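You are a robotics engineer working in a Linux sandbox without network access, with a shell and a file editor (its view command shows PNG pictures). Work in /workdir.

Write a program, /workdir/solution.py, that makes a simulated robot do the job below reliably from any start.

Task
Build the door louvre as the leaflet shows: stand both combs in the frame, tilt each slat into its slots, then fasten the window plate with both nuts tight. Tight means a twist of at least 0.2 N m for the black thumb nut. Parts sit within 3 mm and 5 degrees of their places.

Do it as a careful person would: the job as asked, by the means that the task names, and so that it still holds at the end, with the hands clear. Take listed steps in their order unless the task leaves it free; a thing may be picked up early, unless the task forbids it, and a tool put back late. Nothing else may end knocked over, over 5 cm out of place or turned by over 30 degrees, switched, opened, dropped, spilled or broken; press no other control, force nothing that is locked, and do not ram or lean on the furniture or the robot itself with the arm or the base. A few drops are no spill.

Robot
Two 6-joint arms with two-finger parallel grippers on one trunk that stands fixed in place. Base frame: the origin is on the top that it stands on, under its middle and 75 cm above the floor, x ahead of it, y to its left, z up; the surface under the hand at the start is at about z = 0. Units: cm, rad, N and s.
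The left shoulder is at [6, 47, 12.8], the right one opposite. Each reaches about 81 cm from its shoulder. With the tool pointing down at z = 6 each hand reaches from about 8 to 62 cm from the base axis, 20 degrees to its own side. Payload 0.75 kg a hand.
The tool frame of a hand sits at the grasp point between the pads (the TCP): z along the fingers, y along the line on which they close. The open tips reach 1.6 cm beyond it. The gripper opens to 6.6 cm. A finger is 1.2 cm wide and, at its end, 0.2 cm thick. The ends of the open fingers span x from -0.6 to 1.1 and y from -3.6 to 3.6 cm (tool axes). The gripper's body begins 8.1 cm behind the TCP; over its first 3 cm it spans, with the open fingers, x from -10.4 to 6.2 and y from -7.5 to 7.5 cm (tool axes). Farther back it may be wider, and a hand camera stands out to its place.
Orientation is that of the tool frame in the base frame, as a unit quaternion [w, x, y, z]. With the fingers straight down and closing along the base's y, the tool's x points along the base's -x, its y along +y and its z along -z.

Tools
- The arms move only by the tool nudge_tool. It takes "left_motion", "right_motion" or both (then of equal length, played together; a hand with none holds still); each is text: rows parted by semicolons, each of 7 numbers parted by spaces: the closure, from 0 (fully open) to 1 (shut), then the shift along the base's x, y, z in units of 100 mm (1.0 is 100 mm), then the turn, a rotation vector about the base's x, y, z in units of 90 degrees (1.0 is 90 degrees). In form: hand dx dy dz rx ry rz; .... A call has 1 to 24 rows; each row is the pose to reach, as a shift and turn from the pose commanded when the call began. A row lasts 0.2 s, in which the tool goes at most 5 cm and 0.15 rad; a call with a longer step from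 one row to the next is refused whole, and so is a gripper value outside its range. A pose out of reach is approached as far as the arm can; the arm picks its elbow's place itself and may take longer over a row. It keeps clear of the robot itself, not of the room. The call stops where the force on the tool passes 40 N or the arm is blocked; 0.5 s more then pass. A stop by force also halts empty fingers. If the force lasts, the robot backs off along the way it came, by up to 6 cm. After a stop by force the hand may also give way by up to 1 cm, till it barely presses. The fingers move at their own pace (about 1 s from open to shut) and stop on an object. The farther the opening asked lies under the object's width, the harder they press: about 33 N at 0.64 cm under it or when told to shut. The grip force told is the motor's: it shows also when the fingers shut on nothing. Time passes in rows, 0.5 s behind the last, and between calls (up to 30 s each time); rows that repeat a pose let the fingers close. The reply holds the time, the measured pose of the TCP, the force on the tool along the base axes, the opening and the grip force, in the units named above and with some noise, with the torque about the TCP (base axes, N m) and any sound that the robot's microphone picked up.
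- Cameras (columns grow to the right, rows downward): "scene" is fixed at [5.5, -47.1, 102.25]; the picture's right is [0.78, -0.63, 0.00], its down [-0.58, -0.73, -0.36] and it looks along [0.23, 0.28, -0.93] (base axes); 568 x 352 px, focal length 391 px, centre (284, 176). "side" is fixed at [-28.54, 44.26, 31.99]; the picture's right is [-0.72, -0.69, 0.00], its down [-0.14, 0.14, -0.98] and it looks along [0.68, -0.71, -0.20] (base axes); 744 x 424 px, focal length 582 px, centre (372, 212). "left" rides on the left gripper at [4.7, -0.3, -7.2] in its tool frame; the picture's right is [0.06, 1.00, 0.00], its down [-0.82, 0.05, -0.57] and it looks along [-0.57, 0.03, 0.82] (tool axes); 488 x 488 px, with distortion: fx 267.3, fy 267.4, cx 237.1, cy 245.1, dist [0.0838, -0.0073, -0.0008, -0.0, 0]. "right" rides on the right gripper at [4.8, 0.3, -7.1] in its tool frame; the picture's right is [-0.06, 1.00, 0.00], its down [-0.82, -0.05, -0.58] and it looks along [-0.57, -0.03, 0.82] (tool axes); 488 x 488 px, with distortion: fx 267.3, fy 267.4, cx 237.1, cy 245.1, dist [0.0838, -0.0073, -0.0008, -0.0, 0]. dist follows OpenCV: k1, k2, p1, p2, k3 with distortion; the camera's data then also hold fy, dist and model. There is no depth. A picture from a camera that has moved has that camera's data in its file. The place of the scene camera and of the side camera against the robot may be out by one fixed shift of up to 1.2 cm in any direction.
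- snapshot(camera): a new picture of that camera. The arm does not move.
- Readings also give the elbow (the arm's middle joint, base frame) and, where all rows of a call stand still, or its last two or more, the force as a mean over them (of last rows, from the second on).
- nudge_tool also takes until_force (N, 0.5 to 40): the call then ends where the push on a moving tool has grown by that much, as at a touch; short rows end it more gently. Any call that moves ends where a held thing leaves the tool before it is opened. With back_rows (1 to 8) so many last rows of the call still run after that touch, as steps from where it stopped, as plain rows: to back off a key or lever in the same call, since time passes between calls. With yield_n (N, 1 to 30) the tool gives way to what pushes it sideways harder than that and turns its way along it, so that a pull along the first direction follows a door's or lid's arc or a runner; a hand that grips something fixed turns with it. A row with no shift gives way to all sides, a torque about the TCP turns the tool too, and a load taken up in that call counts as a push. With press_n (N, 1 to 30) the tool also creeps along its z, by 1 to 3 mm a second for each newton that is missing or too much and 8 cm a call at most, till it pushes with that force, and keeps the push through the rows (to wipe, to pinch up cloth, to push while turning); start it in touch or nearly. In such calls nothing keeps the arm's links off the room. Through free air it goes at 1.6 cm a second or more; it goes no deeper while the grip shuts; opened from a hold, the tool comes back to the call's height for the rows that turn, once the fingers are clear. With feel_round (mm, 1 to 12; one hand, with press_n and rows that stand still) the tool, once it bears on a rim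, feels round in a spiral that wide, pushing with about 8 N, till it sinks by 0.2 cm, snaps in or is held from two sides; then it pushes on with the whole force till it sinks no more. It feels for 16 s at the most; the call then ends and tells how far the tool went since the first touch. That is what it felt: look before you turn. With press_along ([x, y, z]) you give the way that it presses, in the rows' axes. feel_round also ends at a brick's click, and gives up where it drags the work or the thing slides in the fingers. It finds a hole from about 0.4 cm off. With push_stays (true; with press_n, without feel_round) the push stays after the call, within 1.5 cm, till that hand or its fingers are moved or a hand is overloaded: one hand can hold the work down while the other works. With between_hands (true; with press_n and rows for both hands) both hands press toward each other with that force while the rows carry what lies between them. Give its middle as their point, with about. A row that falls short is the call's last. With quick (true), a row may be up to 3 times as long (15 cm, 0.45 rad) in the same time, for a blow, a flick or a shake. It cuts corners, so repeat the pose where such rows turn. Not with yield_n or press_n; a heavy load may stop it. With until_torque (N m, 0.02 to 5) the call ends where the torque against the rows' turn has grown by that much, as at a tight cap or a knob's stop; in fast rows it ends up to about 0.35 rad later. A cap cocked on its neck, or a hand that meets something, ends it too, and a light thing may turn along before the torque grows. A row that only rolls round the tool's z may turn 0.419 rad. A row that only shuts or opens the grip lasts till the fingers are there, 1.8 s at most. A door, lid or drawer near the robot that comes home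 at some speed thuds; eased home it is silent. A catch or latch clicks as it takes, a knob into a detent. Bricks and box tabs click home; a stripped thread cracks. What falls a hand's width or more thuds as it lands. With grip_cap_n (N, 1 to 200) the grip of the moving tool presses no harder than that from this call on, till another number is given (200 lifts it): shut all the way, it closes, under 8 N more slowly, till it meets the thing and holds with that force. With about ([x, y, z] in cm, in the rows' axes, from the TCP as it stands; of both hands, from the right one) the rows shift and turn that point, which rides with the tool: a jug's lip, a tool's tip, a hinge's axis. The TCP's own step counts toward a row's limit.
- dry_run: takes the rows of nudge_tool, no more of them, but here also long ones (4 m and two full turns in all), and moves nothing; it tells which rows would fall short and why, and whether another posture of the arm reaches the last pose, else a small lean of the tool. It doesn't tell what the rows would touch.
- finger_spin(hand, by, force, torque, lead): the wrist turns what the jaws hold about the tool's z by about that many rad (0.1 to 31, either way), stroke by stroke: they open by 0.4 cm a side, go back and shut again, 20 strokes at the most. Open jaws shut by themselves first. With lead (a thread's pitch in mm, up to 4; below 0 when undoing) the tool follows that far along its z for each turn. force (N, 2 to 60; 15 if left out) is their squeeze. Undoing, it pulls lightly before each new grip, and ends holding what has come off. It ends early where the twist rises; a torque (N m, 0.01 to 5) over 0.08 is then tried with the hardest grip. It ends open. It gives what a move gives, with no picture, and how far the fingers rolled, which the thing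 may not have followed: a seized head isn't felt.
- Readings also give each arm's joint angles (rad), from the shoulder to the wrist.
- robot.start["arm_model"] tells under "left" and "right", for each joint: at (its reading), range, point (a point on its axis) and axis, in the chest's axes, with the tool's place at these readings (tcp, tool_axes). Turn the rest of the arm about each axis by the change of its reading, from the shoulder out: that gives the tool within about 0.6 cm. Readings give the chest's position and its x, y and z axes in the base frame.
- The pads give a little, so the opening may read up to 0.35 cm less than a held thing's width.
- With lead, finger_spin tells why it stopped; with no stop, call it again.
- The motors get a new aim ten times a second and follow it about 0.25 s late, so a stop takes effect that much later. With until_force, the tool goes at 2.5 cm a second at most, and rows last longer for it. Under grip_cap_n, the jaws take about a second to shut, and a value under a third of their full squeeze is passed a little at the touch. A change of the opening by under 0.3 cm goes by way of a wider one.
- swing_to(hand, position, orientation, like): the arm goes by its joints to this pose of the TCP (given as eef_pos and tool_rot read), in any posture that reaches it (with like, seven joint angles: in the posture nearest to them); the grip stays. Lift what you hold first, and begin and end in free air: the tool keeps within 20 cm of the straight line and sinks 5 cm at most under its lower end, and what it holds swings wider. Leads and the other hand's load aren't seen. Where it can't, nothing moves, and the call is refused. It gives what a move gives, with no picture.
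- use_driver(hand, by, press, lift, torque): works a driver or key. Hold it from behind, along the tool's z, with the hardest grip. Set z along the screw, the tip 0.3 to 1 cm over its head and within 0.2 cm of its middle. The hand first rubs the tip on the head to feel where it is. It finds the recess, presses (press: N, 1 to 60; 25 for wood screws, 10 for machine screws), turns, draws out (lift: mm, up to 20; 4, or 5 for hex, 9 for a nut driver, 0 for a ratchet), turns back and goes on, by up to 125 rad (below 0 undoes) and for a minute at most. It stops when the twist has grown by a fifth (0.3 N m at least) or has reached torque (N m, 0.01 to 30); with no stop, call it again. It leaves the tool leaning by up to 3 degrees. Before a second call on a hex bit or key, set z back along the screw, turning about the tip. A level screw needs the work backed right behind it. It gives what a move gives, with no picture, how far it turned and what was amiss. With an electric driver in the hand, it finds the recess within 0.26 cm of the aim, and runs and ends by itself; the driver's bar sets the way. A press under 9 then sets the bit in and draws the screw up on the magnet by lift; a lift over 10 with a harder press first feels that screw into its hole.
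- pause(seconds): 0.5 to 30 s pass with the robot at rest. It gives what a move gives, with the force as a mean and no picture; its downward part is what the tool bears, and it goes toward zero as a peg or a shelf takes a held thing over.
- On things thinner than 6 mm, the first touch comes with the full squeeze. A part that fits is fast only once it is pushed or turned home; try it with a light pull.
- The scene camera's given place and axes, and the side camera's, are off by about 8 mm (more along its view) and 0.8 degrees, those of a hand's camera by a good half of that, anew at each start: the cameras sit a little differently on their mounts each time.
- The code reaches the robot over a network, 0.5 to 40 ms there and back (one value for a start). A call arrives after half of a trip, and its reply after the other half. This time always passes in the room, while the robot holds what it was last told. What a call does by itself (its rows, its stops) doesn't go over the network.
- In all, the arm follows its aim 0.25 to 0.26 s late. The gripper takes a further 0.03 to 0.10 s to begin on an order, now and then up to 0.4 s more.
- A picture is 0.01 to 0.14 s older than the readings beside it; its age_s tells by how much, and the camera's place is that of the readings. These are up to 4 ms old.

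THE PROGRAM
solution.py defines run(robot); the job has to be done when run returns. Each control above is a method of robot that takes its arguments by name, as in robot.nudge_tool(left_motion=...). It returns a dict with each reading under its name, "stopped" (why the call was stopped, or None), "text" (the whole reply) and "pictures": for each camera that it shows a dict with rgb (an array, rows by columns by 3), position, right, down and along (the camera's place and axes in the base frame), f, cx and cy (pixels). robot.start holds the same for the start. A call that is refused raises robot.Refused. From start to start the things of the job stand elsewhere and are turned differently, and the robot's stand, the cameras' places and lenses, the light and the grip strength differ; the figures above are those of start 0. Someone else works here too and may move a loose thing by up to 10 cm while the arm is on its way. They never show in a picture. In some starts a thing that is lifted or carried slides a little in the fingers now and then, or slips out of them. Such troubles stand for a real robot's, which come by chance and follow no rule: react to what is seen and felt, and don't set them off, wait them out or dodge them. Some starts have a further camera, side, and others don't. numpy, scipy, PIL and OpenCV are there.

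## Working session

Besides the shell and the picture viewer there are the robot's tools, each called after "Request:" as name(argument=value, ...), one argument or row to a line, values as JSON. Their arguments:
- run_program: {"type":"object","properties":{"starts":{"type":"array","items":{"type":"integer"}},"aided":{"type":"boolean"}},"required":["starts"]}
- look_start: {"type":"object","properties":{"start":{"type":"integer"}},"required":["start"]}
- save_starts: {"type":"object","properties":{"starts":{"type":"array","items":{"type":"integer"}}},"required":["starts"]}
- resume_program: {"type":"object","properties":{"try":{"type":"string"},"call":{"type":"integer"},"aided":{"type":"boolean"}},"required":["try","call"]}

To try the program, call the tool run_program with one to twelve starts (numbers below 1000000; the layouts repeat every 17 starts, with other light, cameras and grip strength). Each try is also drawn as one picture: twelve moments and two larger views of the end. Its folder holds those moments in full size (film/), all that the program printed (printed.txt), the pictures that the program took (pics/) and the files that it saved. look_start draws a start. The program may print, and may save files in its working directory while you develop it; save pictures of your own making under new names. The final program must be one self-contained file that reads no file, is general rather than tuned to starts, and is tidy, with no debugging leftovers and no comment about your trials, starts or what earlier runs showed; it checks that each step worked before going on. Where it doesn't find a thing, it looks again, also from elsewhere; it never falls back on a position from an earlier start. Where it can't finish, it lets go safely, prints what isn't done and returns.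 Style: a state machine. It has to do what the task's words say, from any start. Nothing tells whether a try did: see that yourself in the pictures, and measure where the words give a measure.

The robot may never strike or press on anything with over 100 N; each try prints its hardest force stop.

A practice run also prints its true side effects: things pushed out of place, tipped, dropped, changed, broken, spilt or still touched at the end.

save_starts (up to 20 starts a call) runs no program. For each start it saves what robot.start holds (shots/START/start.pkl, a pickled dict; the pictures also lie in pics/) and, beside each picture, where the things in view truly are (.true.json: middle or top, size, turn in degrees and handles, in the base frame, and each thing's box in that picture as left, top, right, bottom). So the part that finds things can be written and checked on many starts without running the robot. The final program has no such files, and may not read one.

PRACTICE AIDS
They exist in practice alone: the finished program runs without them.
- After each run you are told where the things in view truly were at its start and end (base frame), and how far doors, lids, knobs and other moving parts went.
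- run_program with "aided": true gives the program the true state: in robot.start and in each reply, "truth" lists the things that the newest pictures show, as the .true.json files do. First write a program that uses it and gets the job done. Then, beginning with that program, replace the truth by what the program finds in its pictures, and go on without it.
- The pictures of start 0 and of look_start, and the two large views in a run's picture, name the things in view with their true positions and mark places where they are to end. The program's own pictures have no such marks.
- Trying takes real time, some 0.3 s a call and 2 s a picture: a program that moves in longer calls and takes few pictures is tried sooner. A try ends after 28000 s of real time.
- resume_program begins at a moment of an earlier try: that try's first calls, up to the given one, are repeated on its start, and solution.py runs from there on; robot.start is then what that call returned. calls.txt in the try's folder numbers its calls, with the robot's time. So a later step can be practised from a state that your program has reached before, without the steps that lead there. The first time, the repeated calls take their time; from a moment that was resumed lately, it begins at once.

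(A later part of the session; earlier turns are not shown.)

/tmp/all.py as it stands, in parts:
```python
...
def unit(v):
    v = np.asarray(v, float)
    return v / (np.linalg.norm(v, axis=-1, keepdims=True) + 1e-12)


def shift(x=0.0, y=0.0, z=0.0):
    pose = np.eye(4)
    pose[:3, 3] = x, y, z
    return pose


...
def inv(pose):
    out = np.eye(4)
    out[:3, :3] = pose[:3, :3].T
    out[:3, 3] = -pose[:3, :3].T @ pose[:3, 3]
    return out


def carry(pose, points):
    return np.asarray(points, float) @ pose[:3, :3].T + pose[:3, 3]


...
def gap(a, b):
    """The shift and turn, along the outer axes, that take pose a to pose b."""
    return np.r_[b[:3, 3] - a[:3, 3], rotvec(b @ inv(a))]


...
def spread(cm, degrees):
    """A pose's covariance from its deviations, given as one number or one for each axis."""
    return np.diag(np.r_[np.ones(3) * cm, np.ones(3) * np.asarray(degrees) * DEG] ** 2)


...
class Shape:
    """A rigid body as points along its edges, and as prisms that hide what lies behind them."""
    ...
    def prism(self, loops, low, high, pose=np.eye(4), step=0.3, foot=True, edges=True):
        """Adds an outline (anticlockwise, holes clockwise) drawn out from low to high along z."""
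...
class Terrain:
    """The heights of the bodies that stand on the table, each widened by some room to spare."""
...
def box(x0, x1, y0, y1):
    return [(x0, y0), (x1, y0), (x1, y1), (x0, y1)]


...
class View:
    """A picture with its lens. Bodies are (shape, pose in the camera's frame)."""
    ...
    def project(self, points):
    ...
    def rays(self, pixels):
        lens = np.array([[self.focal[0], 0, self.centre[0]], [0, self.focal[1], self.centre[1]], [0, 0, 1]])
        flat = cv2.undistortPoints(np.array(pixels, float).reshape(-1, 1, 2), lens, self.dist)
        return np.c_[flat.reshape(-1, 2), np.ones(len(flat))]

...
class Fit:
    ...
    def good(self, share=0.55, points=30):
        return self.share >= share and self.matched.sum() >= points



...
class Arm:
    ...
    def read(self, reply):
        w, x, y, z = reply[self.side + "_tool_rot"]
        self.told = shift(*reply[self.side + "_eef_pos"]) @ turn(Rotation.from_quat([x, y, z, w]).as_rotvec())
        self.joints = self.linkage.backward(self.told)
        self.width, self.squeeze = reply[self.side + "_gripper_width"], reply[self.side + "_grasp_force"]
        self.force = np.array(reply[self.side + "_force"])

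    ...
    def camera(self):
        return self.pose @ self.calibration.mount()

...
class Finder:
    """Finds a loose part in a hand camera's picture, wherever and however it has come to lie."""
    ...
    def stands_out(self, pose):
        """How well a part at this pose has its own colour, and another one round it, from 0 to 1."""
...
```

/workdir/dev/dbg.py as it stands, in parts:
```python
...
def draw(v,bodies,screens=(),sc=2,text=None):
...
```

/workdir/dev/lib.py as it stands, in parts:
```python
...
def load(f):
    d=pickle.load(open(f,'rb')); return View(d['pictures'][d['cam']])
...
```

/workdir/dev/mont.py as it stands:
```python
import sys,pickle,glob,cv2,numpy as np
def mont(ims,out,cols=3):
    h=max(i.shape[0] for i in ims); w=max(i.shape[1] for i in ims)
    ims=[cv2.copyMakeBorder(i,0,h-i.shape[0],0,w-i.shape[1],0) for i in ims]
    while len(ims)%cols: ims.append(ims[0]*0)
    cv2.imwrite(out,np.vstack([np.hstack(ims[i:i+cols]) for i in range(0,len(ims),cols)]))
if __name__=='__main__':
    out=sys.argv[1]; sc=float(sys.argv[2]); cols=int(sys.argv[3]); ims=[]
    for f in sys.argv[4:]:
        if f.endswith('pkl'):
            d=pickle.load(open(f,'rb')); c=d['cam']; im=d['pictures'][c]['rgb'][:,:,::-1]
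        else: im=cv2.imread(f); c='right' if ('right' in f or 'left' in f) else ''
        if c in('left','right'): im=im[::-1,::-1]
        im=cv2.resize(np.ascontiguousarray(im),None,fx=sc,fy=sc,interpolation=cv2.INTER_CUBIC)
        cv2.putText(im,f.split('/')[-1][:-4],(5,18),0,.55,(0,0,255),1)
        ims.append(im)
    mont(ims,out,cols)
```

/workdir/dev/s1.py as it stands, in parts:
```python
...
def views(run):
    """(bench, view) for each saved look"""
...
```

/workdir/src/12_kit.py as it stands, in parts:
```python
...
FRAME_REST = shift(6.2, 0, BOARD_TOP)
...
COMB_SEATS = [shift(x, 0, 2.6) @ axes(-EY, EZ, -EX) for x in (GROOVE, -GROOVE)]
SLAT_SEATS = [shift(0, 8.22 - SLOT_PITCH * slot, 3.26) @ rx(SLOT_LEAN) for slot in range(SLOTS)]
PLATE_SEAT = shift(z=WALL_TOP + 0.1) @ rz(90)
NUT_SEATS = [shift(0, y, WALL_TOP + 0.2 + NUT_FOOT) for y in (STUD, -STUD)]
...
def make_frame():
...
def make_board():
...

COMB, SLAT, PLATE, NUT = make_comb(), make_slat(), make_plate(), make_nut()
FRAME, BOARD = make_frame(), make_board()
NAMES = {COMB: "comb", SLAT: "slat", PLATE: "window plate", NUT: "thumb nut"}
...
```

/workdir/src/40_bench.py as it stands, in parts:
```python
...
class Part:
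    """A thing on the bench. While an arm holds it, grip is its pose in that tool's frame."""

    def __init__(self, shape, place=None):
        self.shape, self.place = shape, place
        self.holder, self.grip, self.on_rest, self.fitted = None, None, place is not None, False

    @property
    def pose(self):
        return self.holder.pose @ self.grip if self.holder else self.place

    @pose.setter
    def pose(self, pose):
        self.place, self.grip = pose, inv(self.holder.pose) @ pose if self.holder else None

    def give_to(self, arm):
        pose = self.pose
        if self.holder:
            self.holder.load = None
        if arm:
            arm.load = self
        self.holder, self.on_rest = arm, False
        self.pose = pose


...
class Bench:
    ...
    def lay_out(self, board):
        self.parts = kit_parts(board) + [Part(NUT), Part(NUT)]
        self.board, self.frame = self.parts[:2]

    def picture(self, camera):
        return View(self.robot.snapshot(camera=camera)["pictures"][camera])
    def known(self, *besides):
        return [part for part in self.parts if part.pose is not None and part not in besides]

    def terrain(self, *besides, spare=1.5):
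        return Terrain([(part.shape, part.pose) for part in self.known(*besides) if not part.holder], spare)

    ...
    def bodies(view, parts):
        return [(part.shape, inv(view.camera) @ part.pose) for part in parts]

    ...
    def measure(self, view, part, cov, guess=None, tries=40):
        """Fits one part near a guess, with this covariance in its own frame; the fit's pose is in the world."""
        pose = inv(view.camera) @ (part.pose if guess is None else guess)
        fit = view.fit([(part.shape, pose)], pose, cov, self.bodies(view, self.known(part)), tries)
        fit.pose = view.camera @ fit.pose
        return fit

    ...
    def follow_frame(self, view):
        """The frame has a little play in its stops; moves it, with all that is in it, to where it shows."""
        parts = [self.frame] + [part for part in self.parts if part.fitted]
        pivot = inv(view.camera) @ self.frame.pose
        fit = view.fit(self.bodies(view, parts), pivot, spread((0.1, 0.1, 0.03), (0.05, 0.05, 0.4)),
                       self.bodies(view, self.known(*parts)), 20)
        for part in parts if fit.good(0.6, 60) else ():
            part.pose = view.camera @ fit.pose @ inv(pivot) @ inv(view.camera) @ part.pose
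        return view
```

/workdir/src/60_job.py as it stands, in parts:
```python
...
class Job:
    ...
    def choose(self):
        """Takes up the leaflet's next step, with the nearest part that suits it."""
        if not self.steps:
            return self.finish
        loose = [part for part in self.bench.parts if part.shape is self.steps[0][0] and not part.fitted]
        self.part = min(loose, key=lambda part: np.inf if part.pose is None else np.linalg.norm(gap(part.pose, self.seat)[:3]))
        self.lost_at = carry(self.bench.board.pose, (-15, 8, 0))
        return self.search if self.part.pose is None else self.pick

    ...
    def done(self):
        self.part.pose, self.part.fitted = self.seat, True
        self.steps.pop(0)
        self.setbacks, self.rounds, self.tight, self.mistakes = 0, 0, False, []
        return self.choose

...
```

View /workdir/v/b.png

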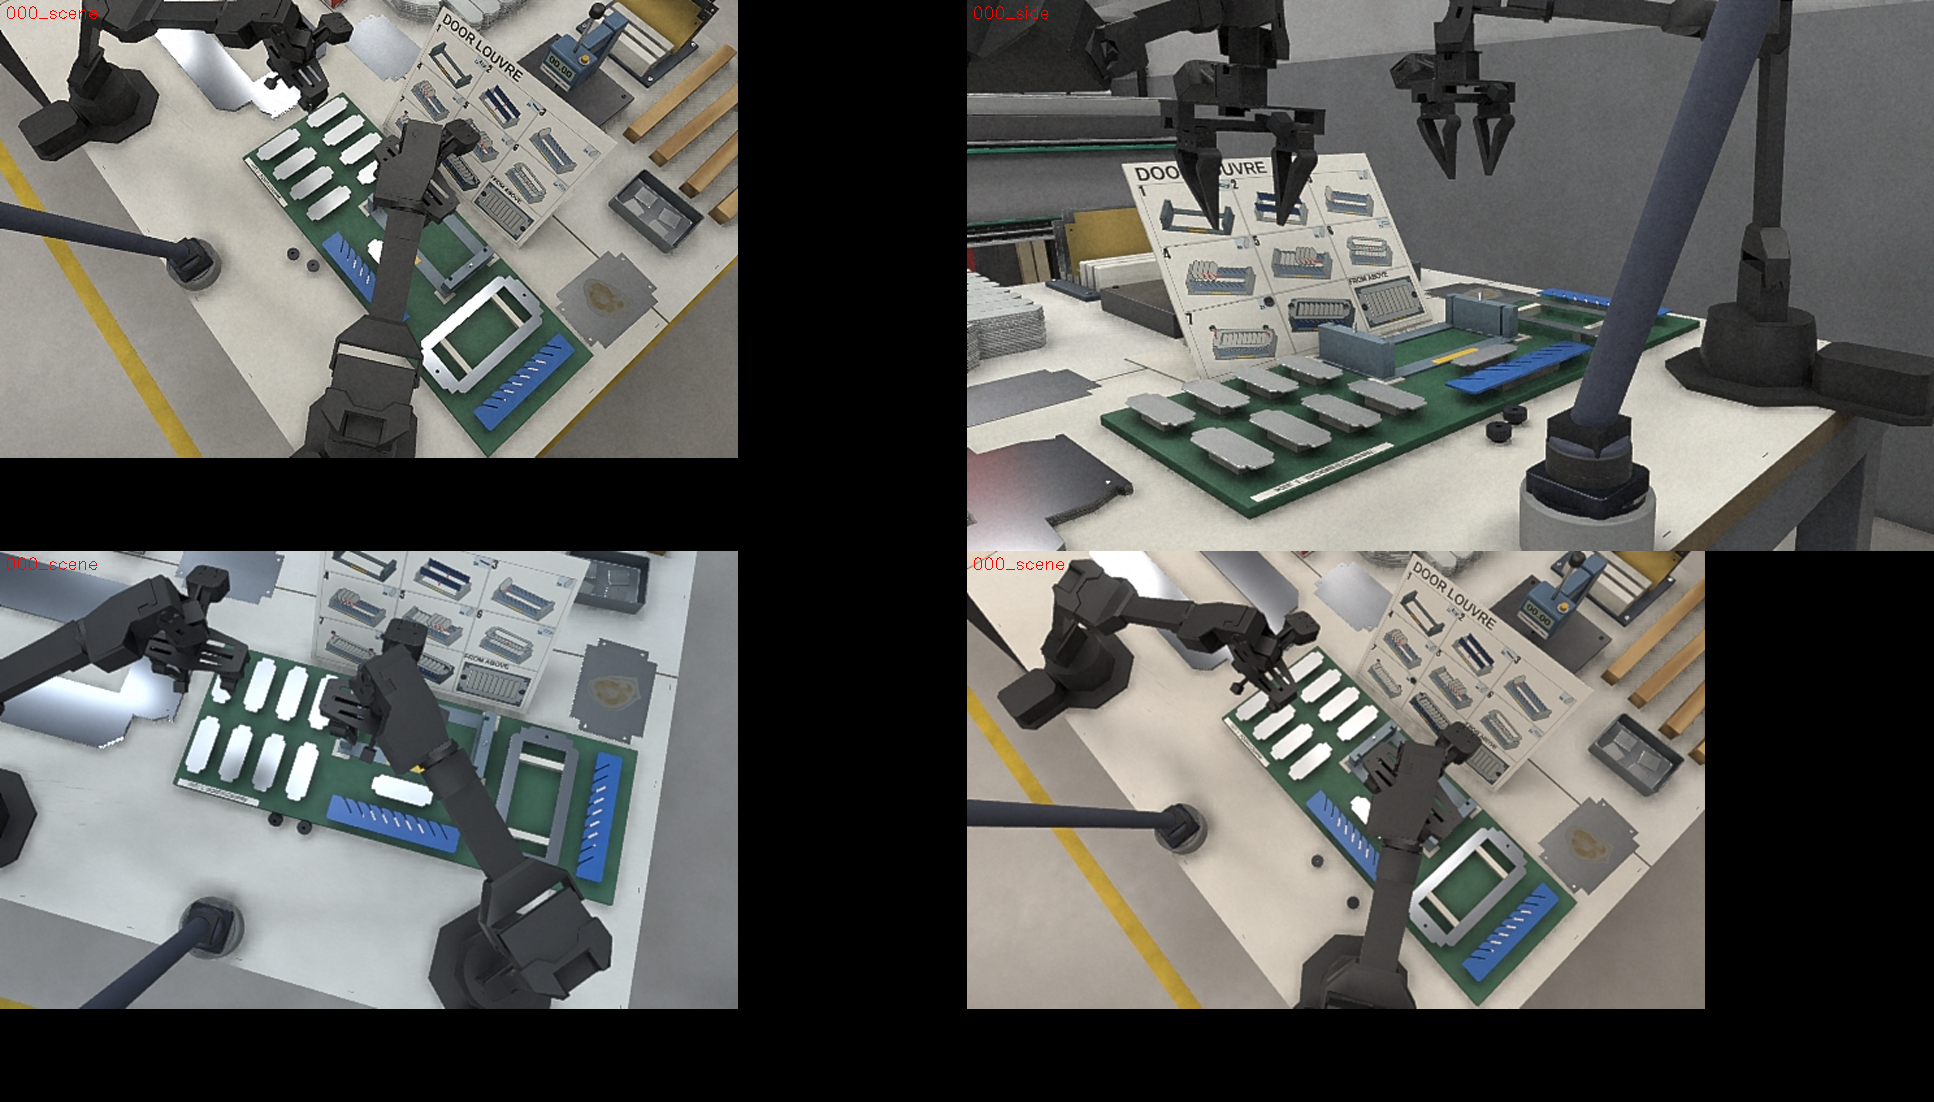

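```bash
cd /workdir/runs; ls 012_start0/film 012_start13/film; grep -h "SAYS\|REFUSED\|Setback" 012_start0/printed.txt | cut -c1-250 | head -40; echo; grep -h "SAYS\|REFUSED\|Setback" 012_start13/printed.txt | cut -c1-250 | head -40
```

```text
012_start0/film:
00_0s.png
01_37s.png
02_85s.png
03_124s.png
04_181s.png
05_251s.png
06_391s.png
07_610s.png
08_854s.png
09_1033s.png
10_1283s.png
11_1485s.png

012_start13/film:
00_0s.png
01_39s.png
02_77s.png
03_130s.png
04_184s.png
05_253s.png
06_359s.png
07_496s.png
08_655s.png
09_825s.png
10_975s.png
11_1084s.png
Setback in stand: the comb caught on the frame
Setback in gauge: the part sits askew in the pinch
  SAYS 344 finger_spin fingers rolled: 11.973 | strokes: 7 | stopped= None
  SAYS 351 finger_spin fingers rolled: 13.788 | strokes: 7 | stopped= None
Setback in check: the part is not in its seat
Setback in check: the part is not in its seat
Setback in pick: the part is not where it was
  SAYS 400 finger_spin fingers rolled: 10.926 | strokes: 6 | stopped: the twist at the wrist rose to the torque asked for | stopped= the twist at the wrist rose to the torque asked for
Setback in check: the part is not in its seat
Setback in check: the part is not in its seat
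  SAYS 432 finger_spin fingers rolled: 17.977 | strokes: 7 | stopped= None
Setback in check: the part is not in its seat
Setback in check: the part is not in its seat
Setback in check: the part is not in its seat
Setback in check: the part is not in its seat
Setback in check: the part is not in its seat
Setback in pick: the part is not where it was
Setback in search: the thumb nut is nowhere to be seen
Setback in search: the thumb nut is nowhere to be seen
Setback in search: the thumb nut is nowhere to be seen
Setback in search: the thumb nut is nowhere to be seen

Setback in check: the part is short of its seat
  SAYS 232 nudge_tool stopped in row 1 (left hand): the held thing left the tool; the commanded pose is now the measured one | stopped= stopped in row 1 (left hand): the held thing left the tool; the commanded pose i
Setback in hand_over: a move was stopped
  SAYS 338 nudge_tool stopped in row 3 (right hand): the held thing left the tool; the commanded pose is now the measured one | stopped= stopped in row 3 (right hand): the held thing left the tool; the commanded pose 
Setback in lay: a move was stopped
Setback in check: the part is not in its seat
Setback in pick: the part is not where it was
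Setback in search: the window plate is nowhere to be seen
Setback in pick: the part is not where it was
Setback in search: the window plate is nowhere to be seen
Setback in pick: the part is not where it was
Setback in search: the window plate is nowhere to be seen
Setback in pick: the part is not where it was
Setback in search: the window plate is nowhere to be seen
```

```bash
cd /workdir/runs; python3 ../dev/mont.py ../v/a.png 1.2 2 012_start0/film/00_0s.png 012_start0/film/11_1485s.png 012_start13/film/00_0s.png 012_start13/film/11_1084s.png
```

```text
(no output)
```

View /workdir/v/a.png

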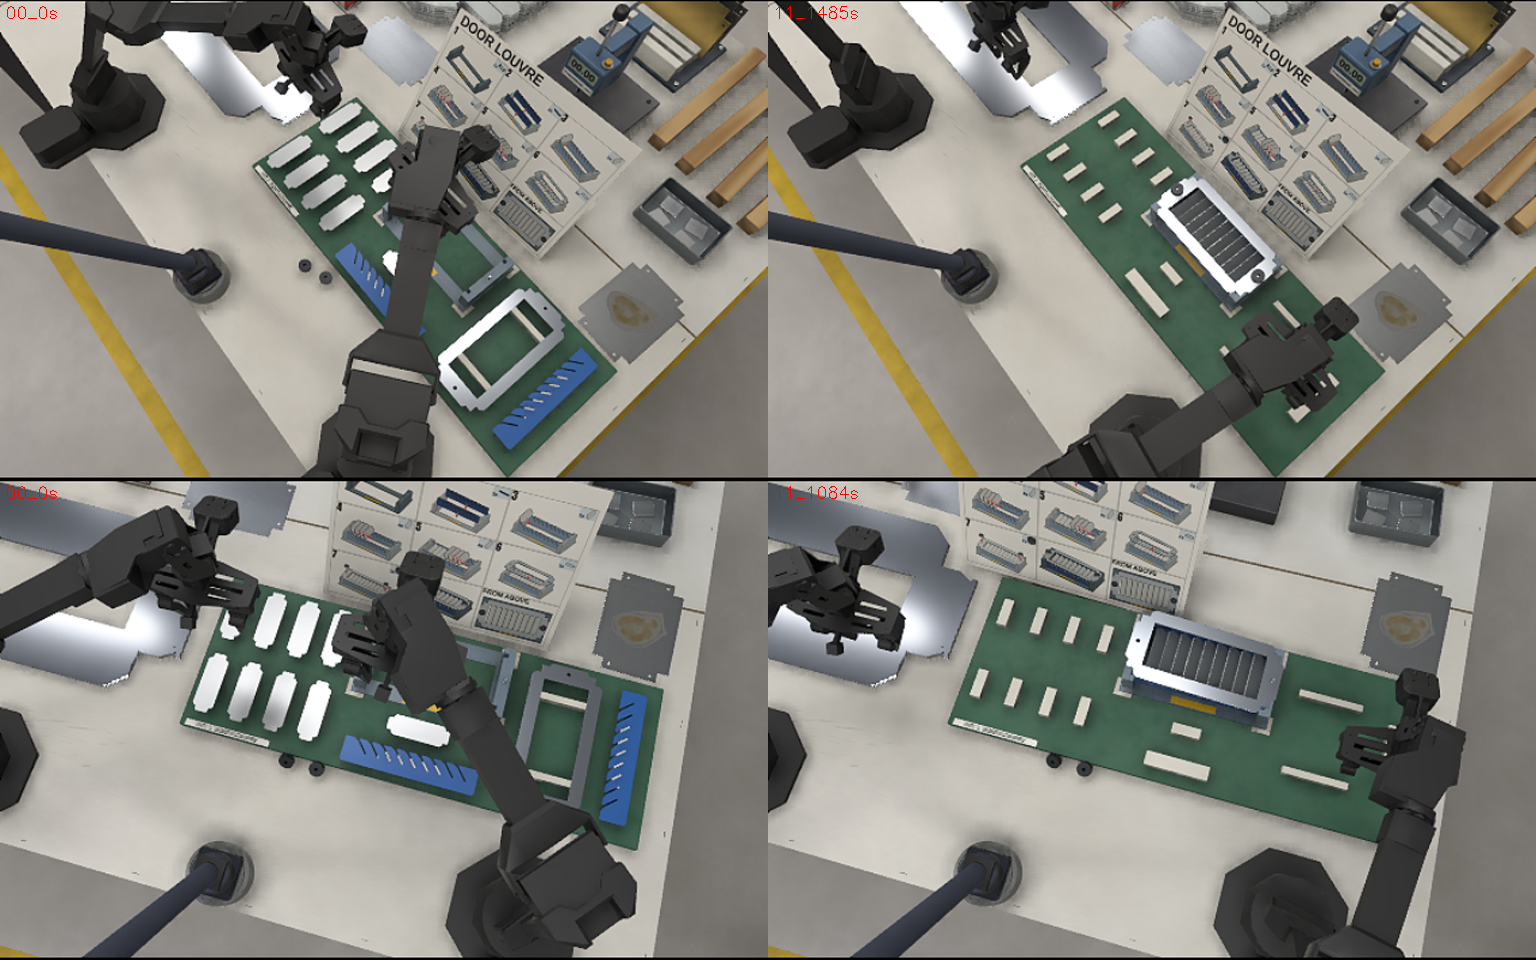

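```bash
cd /workdir/runs; python3 ../dev/mont.py ../v/a.png 0.8 3 012_start13/film/0[5-9]*.png 012_start13/film/10*.png; cd ../dev; cat > g3.py <<'EOF'
from lib import *
import pickle
S=pickle.load(open('/workdir/shots/0/start.pkl','rb'))
a,b=View(S['pictures']['scene']),View(S['pictures']['side'])
def tri(p,q):
    A=[];B=[]
    for v,px in ((a,p),(b,q)):
        d=unit(v.told[:3,:3]@v.rays([px])[0]); M=np.eye(3)-np.outer(d,d); A.append(M); B.append(M@v.told[:3,3])
    x,res,_,_=np.linalg.lstsq(np.vstack(A),np.hstack(B),rcond=None); return x,np.sqrt(res)
f=lambda x,y:(x/1.3,y/1.3); g=lambda x,y:((x-967)/1.3,y/1.3)
print(tri(f(443,5),g(1122,154)),tri(f(613,148),g(1367,154)))
for v,px in ((a,f(521,248)),(b,g(1199,381))):
    d=v.told[:3,:3]@v.rays([px])[0]; print(v.told[:3,3]-d*v.told[2,3]/d[2])
EOF
python3 g3.py; python3 mont.py ../v/b.png 0.62 5 $(for s in 1 2 3 4 5 6 7 8 9 10 11 12 14 15 16; do ls ../shots/$s/pics/*scene.png; done)
```

```text
(array([64.12,  3.69, 27.6 ]), array([1.7])) (array([ 66.88, -37.67,  26.49]), array([1.9]))
[ 52.79 -39.74   0.  ]
[57.82 -0.    0.  ]
```

View /workdir/v/a.png

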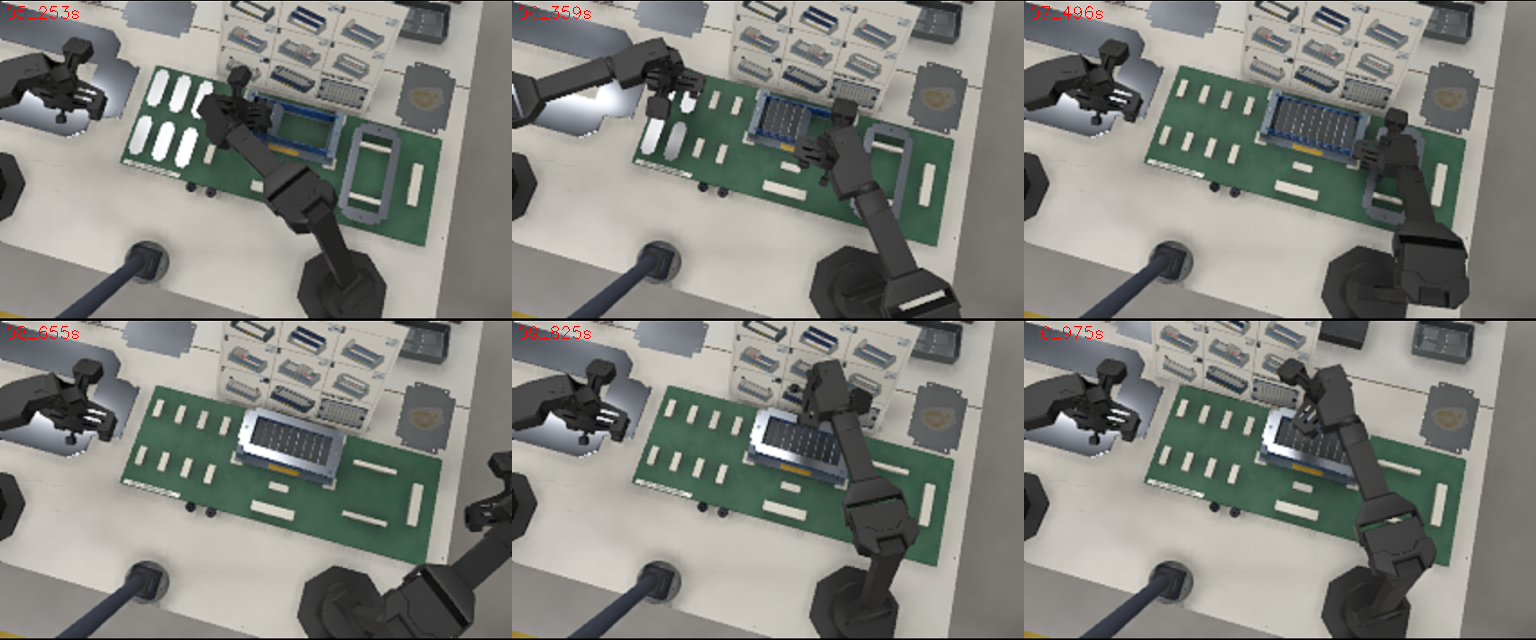

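View /workdir/v/b.png

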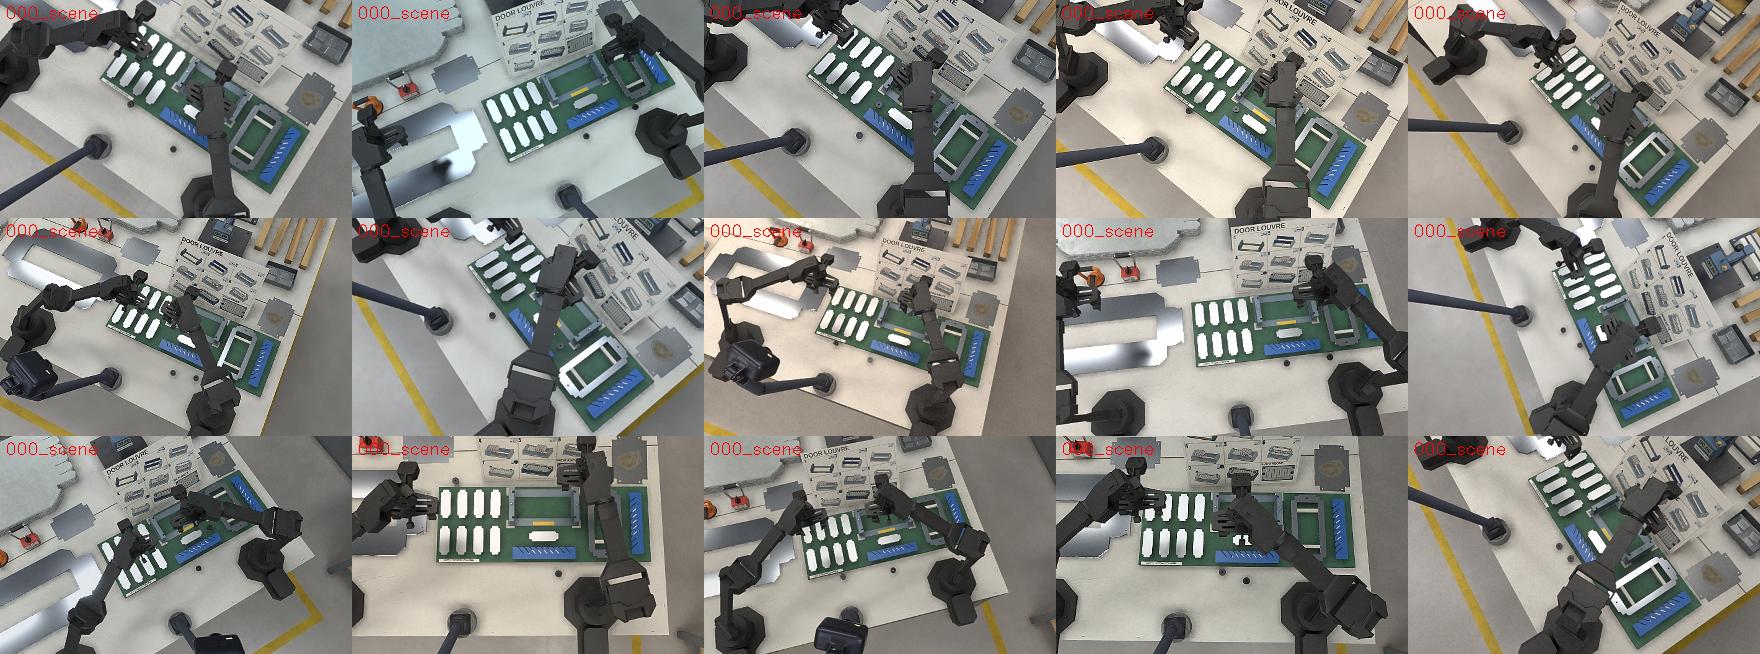

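```bash
cd /workdir && python3 - <<'EOF'
import re
p='src/40_bench.py'; s=open(p).read()
s=s.replace('''    """A thing on the bench. While an arm holds it, grip is its pose in that tool's frame."""''','''    """A thing on the bench. Grip is its pose in the tool that holds it, seat that in the frame once fitted."""''')
s=s.replace('''        self.holder, self.grip, self.on_rest, self.fitted = None, None, place is not None, False''','''        self.holder, self.grip, self.seat, self.on_rest = None, None, None, place is not None''')
s=s.replace('''        self.board, self.frame = self.parts[:2]
''','''        self.board, self.frame = self.parts[:2]
        self.frame.seat = shift()
''')
s=s.replace('''        return Terrain([(part.shape, part.pose) for part in self.known(*besides) if not part.holder], spare)''','''        bodies = [(part.shape, part.pose) for part in self.known(*besides) if not part.holder]
        return Terrain(bodies + [(LEAFLET, self.board.pose)], spare)''')
a=s.index('        parts = [self.frame] + [part'); 
s=s[:a]+'''        parts = [part for part in self.parts if part.seat is not None]
        rest = inv(view.camera) @ self.board.pose @ FRAME_REST
        fit = view.fit([(part.shape, rest @ part.seat) for part in parts], rest,
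                       spread((0.1, 0.1, 0.05), (0.1, 0.1, 0.3)), self.bodies(view, self.known(*parts)), 20)
        for part in parts if fit.good(0.6, 60) else ():
            part.pose = view.camera @ fit.pose @ part.seat
        return view
'''
open(p,'w').write(s)
p='src/12_kit.py'; s=open(p).read()
s=s.replace('''COMB, SLAT, PLATE, NUT = make''','''def make_leaflet():
    """The room that the leaflet may take up, leaning back behind the board."""
    leaflet = Shape()
    for back in np.arange(0, 12, 0.5):
        leaflet.prism([box(back + 16, 30, -20, 30)], 0, 2.3 * (back + 0.5), edges=False)
    return leaflet


COMB, SLAT, PLATE, NUT = make''')
s=s.replace('FRAME, BOARD = make_frame(), make_board()','FRAME, BOARD, LEAFLET = make_frame(), make_board(), make_leaflet()')
open(p,'w').write(s)
p='src/60_job.py'; s=open(p).read()
s=s.replace('and not part.fitted]','and part.seat is None]')
s=s.replace('''        self.part.pose, self.part.fitted = self.seat, True
        self.steps.pop(0)
''','''        self.part.pose = self.seat
        self.part.seat = self.steps.pop(0)[1]
''')
open(p,'w').write(s)
EOF
cd dev; cat > up.py <<'EOF'
def upgrade(b):
    """old pickles -> new bench"""
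    if hasattr(b.frame,'fitted'):
        F=b.board.pose@FRAME_REST; old=b.frame.pose
        for p in b.parts:
            p.seat=None
            if p.fitted:
                seats={COMB:COMB_SEATS,SLAT:SLAT_SEATS,PLATE:[PLATE_SEAT],NUT:NUT_SEATS}[p.shape]
                p.seat=min(seats,key=lambda s:np.linalg.norm((old@s-p.pose)[:3,3])); p.pose=F@p.seat
            del p.fitted
        b.frame.seat=shift(); b.frame.pose=F
EOF
cat > g1.py <<'EOF'
from s1 import *
exec(open('up.py').read())
D=np.array([1,1,1,57.3,57.3,57.3])
ims=[]
for name,get in views('012_start0'):
    if name not in ('v348r','v355r','v359r','v397r','v404r','v436r','v440r','v444r'): continue
    b,v=get(); arm=b.body.right; upgrade(b)
    for p in b.parts:
        if p.shape is NUT and p.seat is None: p.pose=None; nut=p
    f=v.fit(b.bodies(v,b.known()),np.eye(4),spread(.3,.5),(),200)
    v.camera=v.camera@inv(f.pose); b.follow_frame(v)
    print(name,'all %.2f'%f.share,'frame',gap(b.board.pose@FRAME_REST,b.frame.pose)*D)
    seat=b.frame.pose@NUT_SEATS[int(name[1:4])>430]
    fits=[b.measure(v,nut,spread((0.05, 0.05, 0.3), (1, 1, 0.01)),seat@shift(z=out)) for out in (0,.7)]
    for f in fits: print('    %.2f %d'%(f.share,f.matched.sum()),gap(seat,f.pose)*D,'stands out %.2f'%Finder(b,v,nut).stands_out(f.pose))
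    f=max(fits,key=lambda f:f.share)
    im=draw(v,[(NUT,inv(v.camera)@f.pose)],b.bodies(v,b.known()),sc=6,flip=False)
    c=(v.project(carry(inv(v.camera),seat[:3,3]))*6).astype(int)
    ims.append(np.ascontiguousarray(im[c[1]-200:c[1]+200,c[0]-200:c[0]+200][::-1,::-1]))
mont(ims,'/workdir/v/a.png',4)
EOF
python3 g1.py
```

```text
v348r all 0.90 frame [-0.    0.    0.    0.03  0.01 -0.02]
    0.85 56 [ 0.01 -0.03  0.25 -0.02  0.23  0.  ] stands out 0.84
    0.85 56 [-0.01 -0.03  0.29 -0.03  0.25  0.  ] stands out 0.84
v355r all 0.89 frame [-0.    0.    0.    0.02  0.02  0.  ]
    0.86 57 [ 0.   -0.02  0.02 -0.03  0.08  0.  ] stands out 0.84
    0.86 57 [-0.02 -0.02  0.07 -0.03  0.09  0.  ] stands out 0.84
v359r all 0.88 frame [-0.    0.    0.    0.    0.02 -0.  ]
    0.80 53 [ 0.   -0.03  0.02 -0.03  0.05  0.  ] stands out 0.87
    0.79 52 [-0.02 -0.03  0.07 -0.03  0.06  0.  ] stands out 0.87
v397r all 0.88 frame [-0.    0.    0.    0.01  0.01 -0.01]
    0.83 55 [-0.   -0.03  0.02  0.02  0.11  0.  ] stands out 0.85
    0.85 56 [-0.02 -0.03  0.07  0.02  0.15  0.  ] stands out 0.85
v404r all 0.86 frame [-0.    0.    0.    0.01  0.01  0.  ]
    0.83 55 [-0.01 -0.02 -0.15 -0.1   0.05  0.  ] stands out 0.86
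    0.27 18 [ 0.01 -0.02  0.77  0.02 -0.04 -0.  ] stands out 0.43
v436r all 0.80 frame [-0.   -0.   -0.   -0.01  0.04 -0.02]
    0.85 56 [-0.   -0.01  0.23  0.01 -0.01 -0.  ] stands out 0.84
    0.85 56 [-0.03 -0.01  0.27 -0.    0.02 -0.  ] stands out 0.83
v440r all 0.71 frame [ 0.01 -0.01  0.01  0.    0.   -0.12]
    0.80 52 [-0.03  0.04  0.22 -0.33 -0.03  0.  ] stands out 0.72
    0.78 51 [-0.03  0.01  0.29 -0.18 -0.1  -0.  ] stands out 0.73
v444r all 0.77 frame [ 0.    0.01 -0.01  0.02  0.05 -0.05]
    0.83 55 [-0.03  0.02  0.04  0.05  0.01 -0.  ] stands out 0.89
    0.82 54 [-0.05  0.01  0.18  0.06 -0.01 -0.  ] stands out 0.91
```

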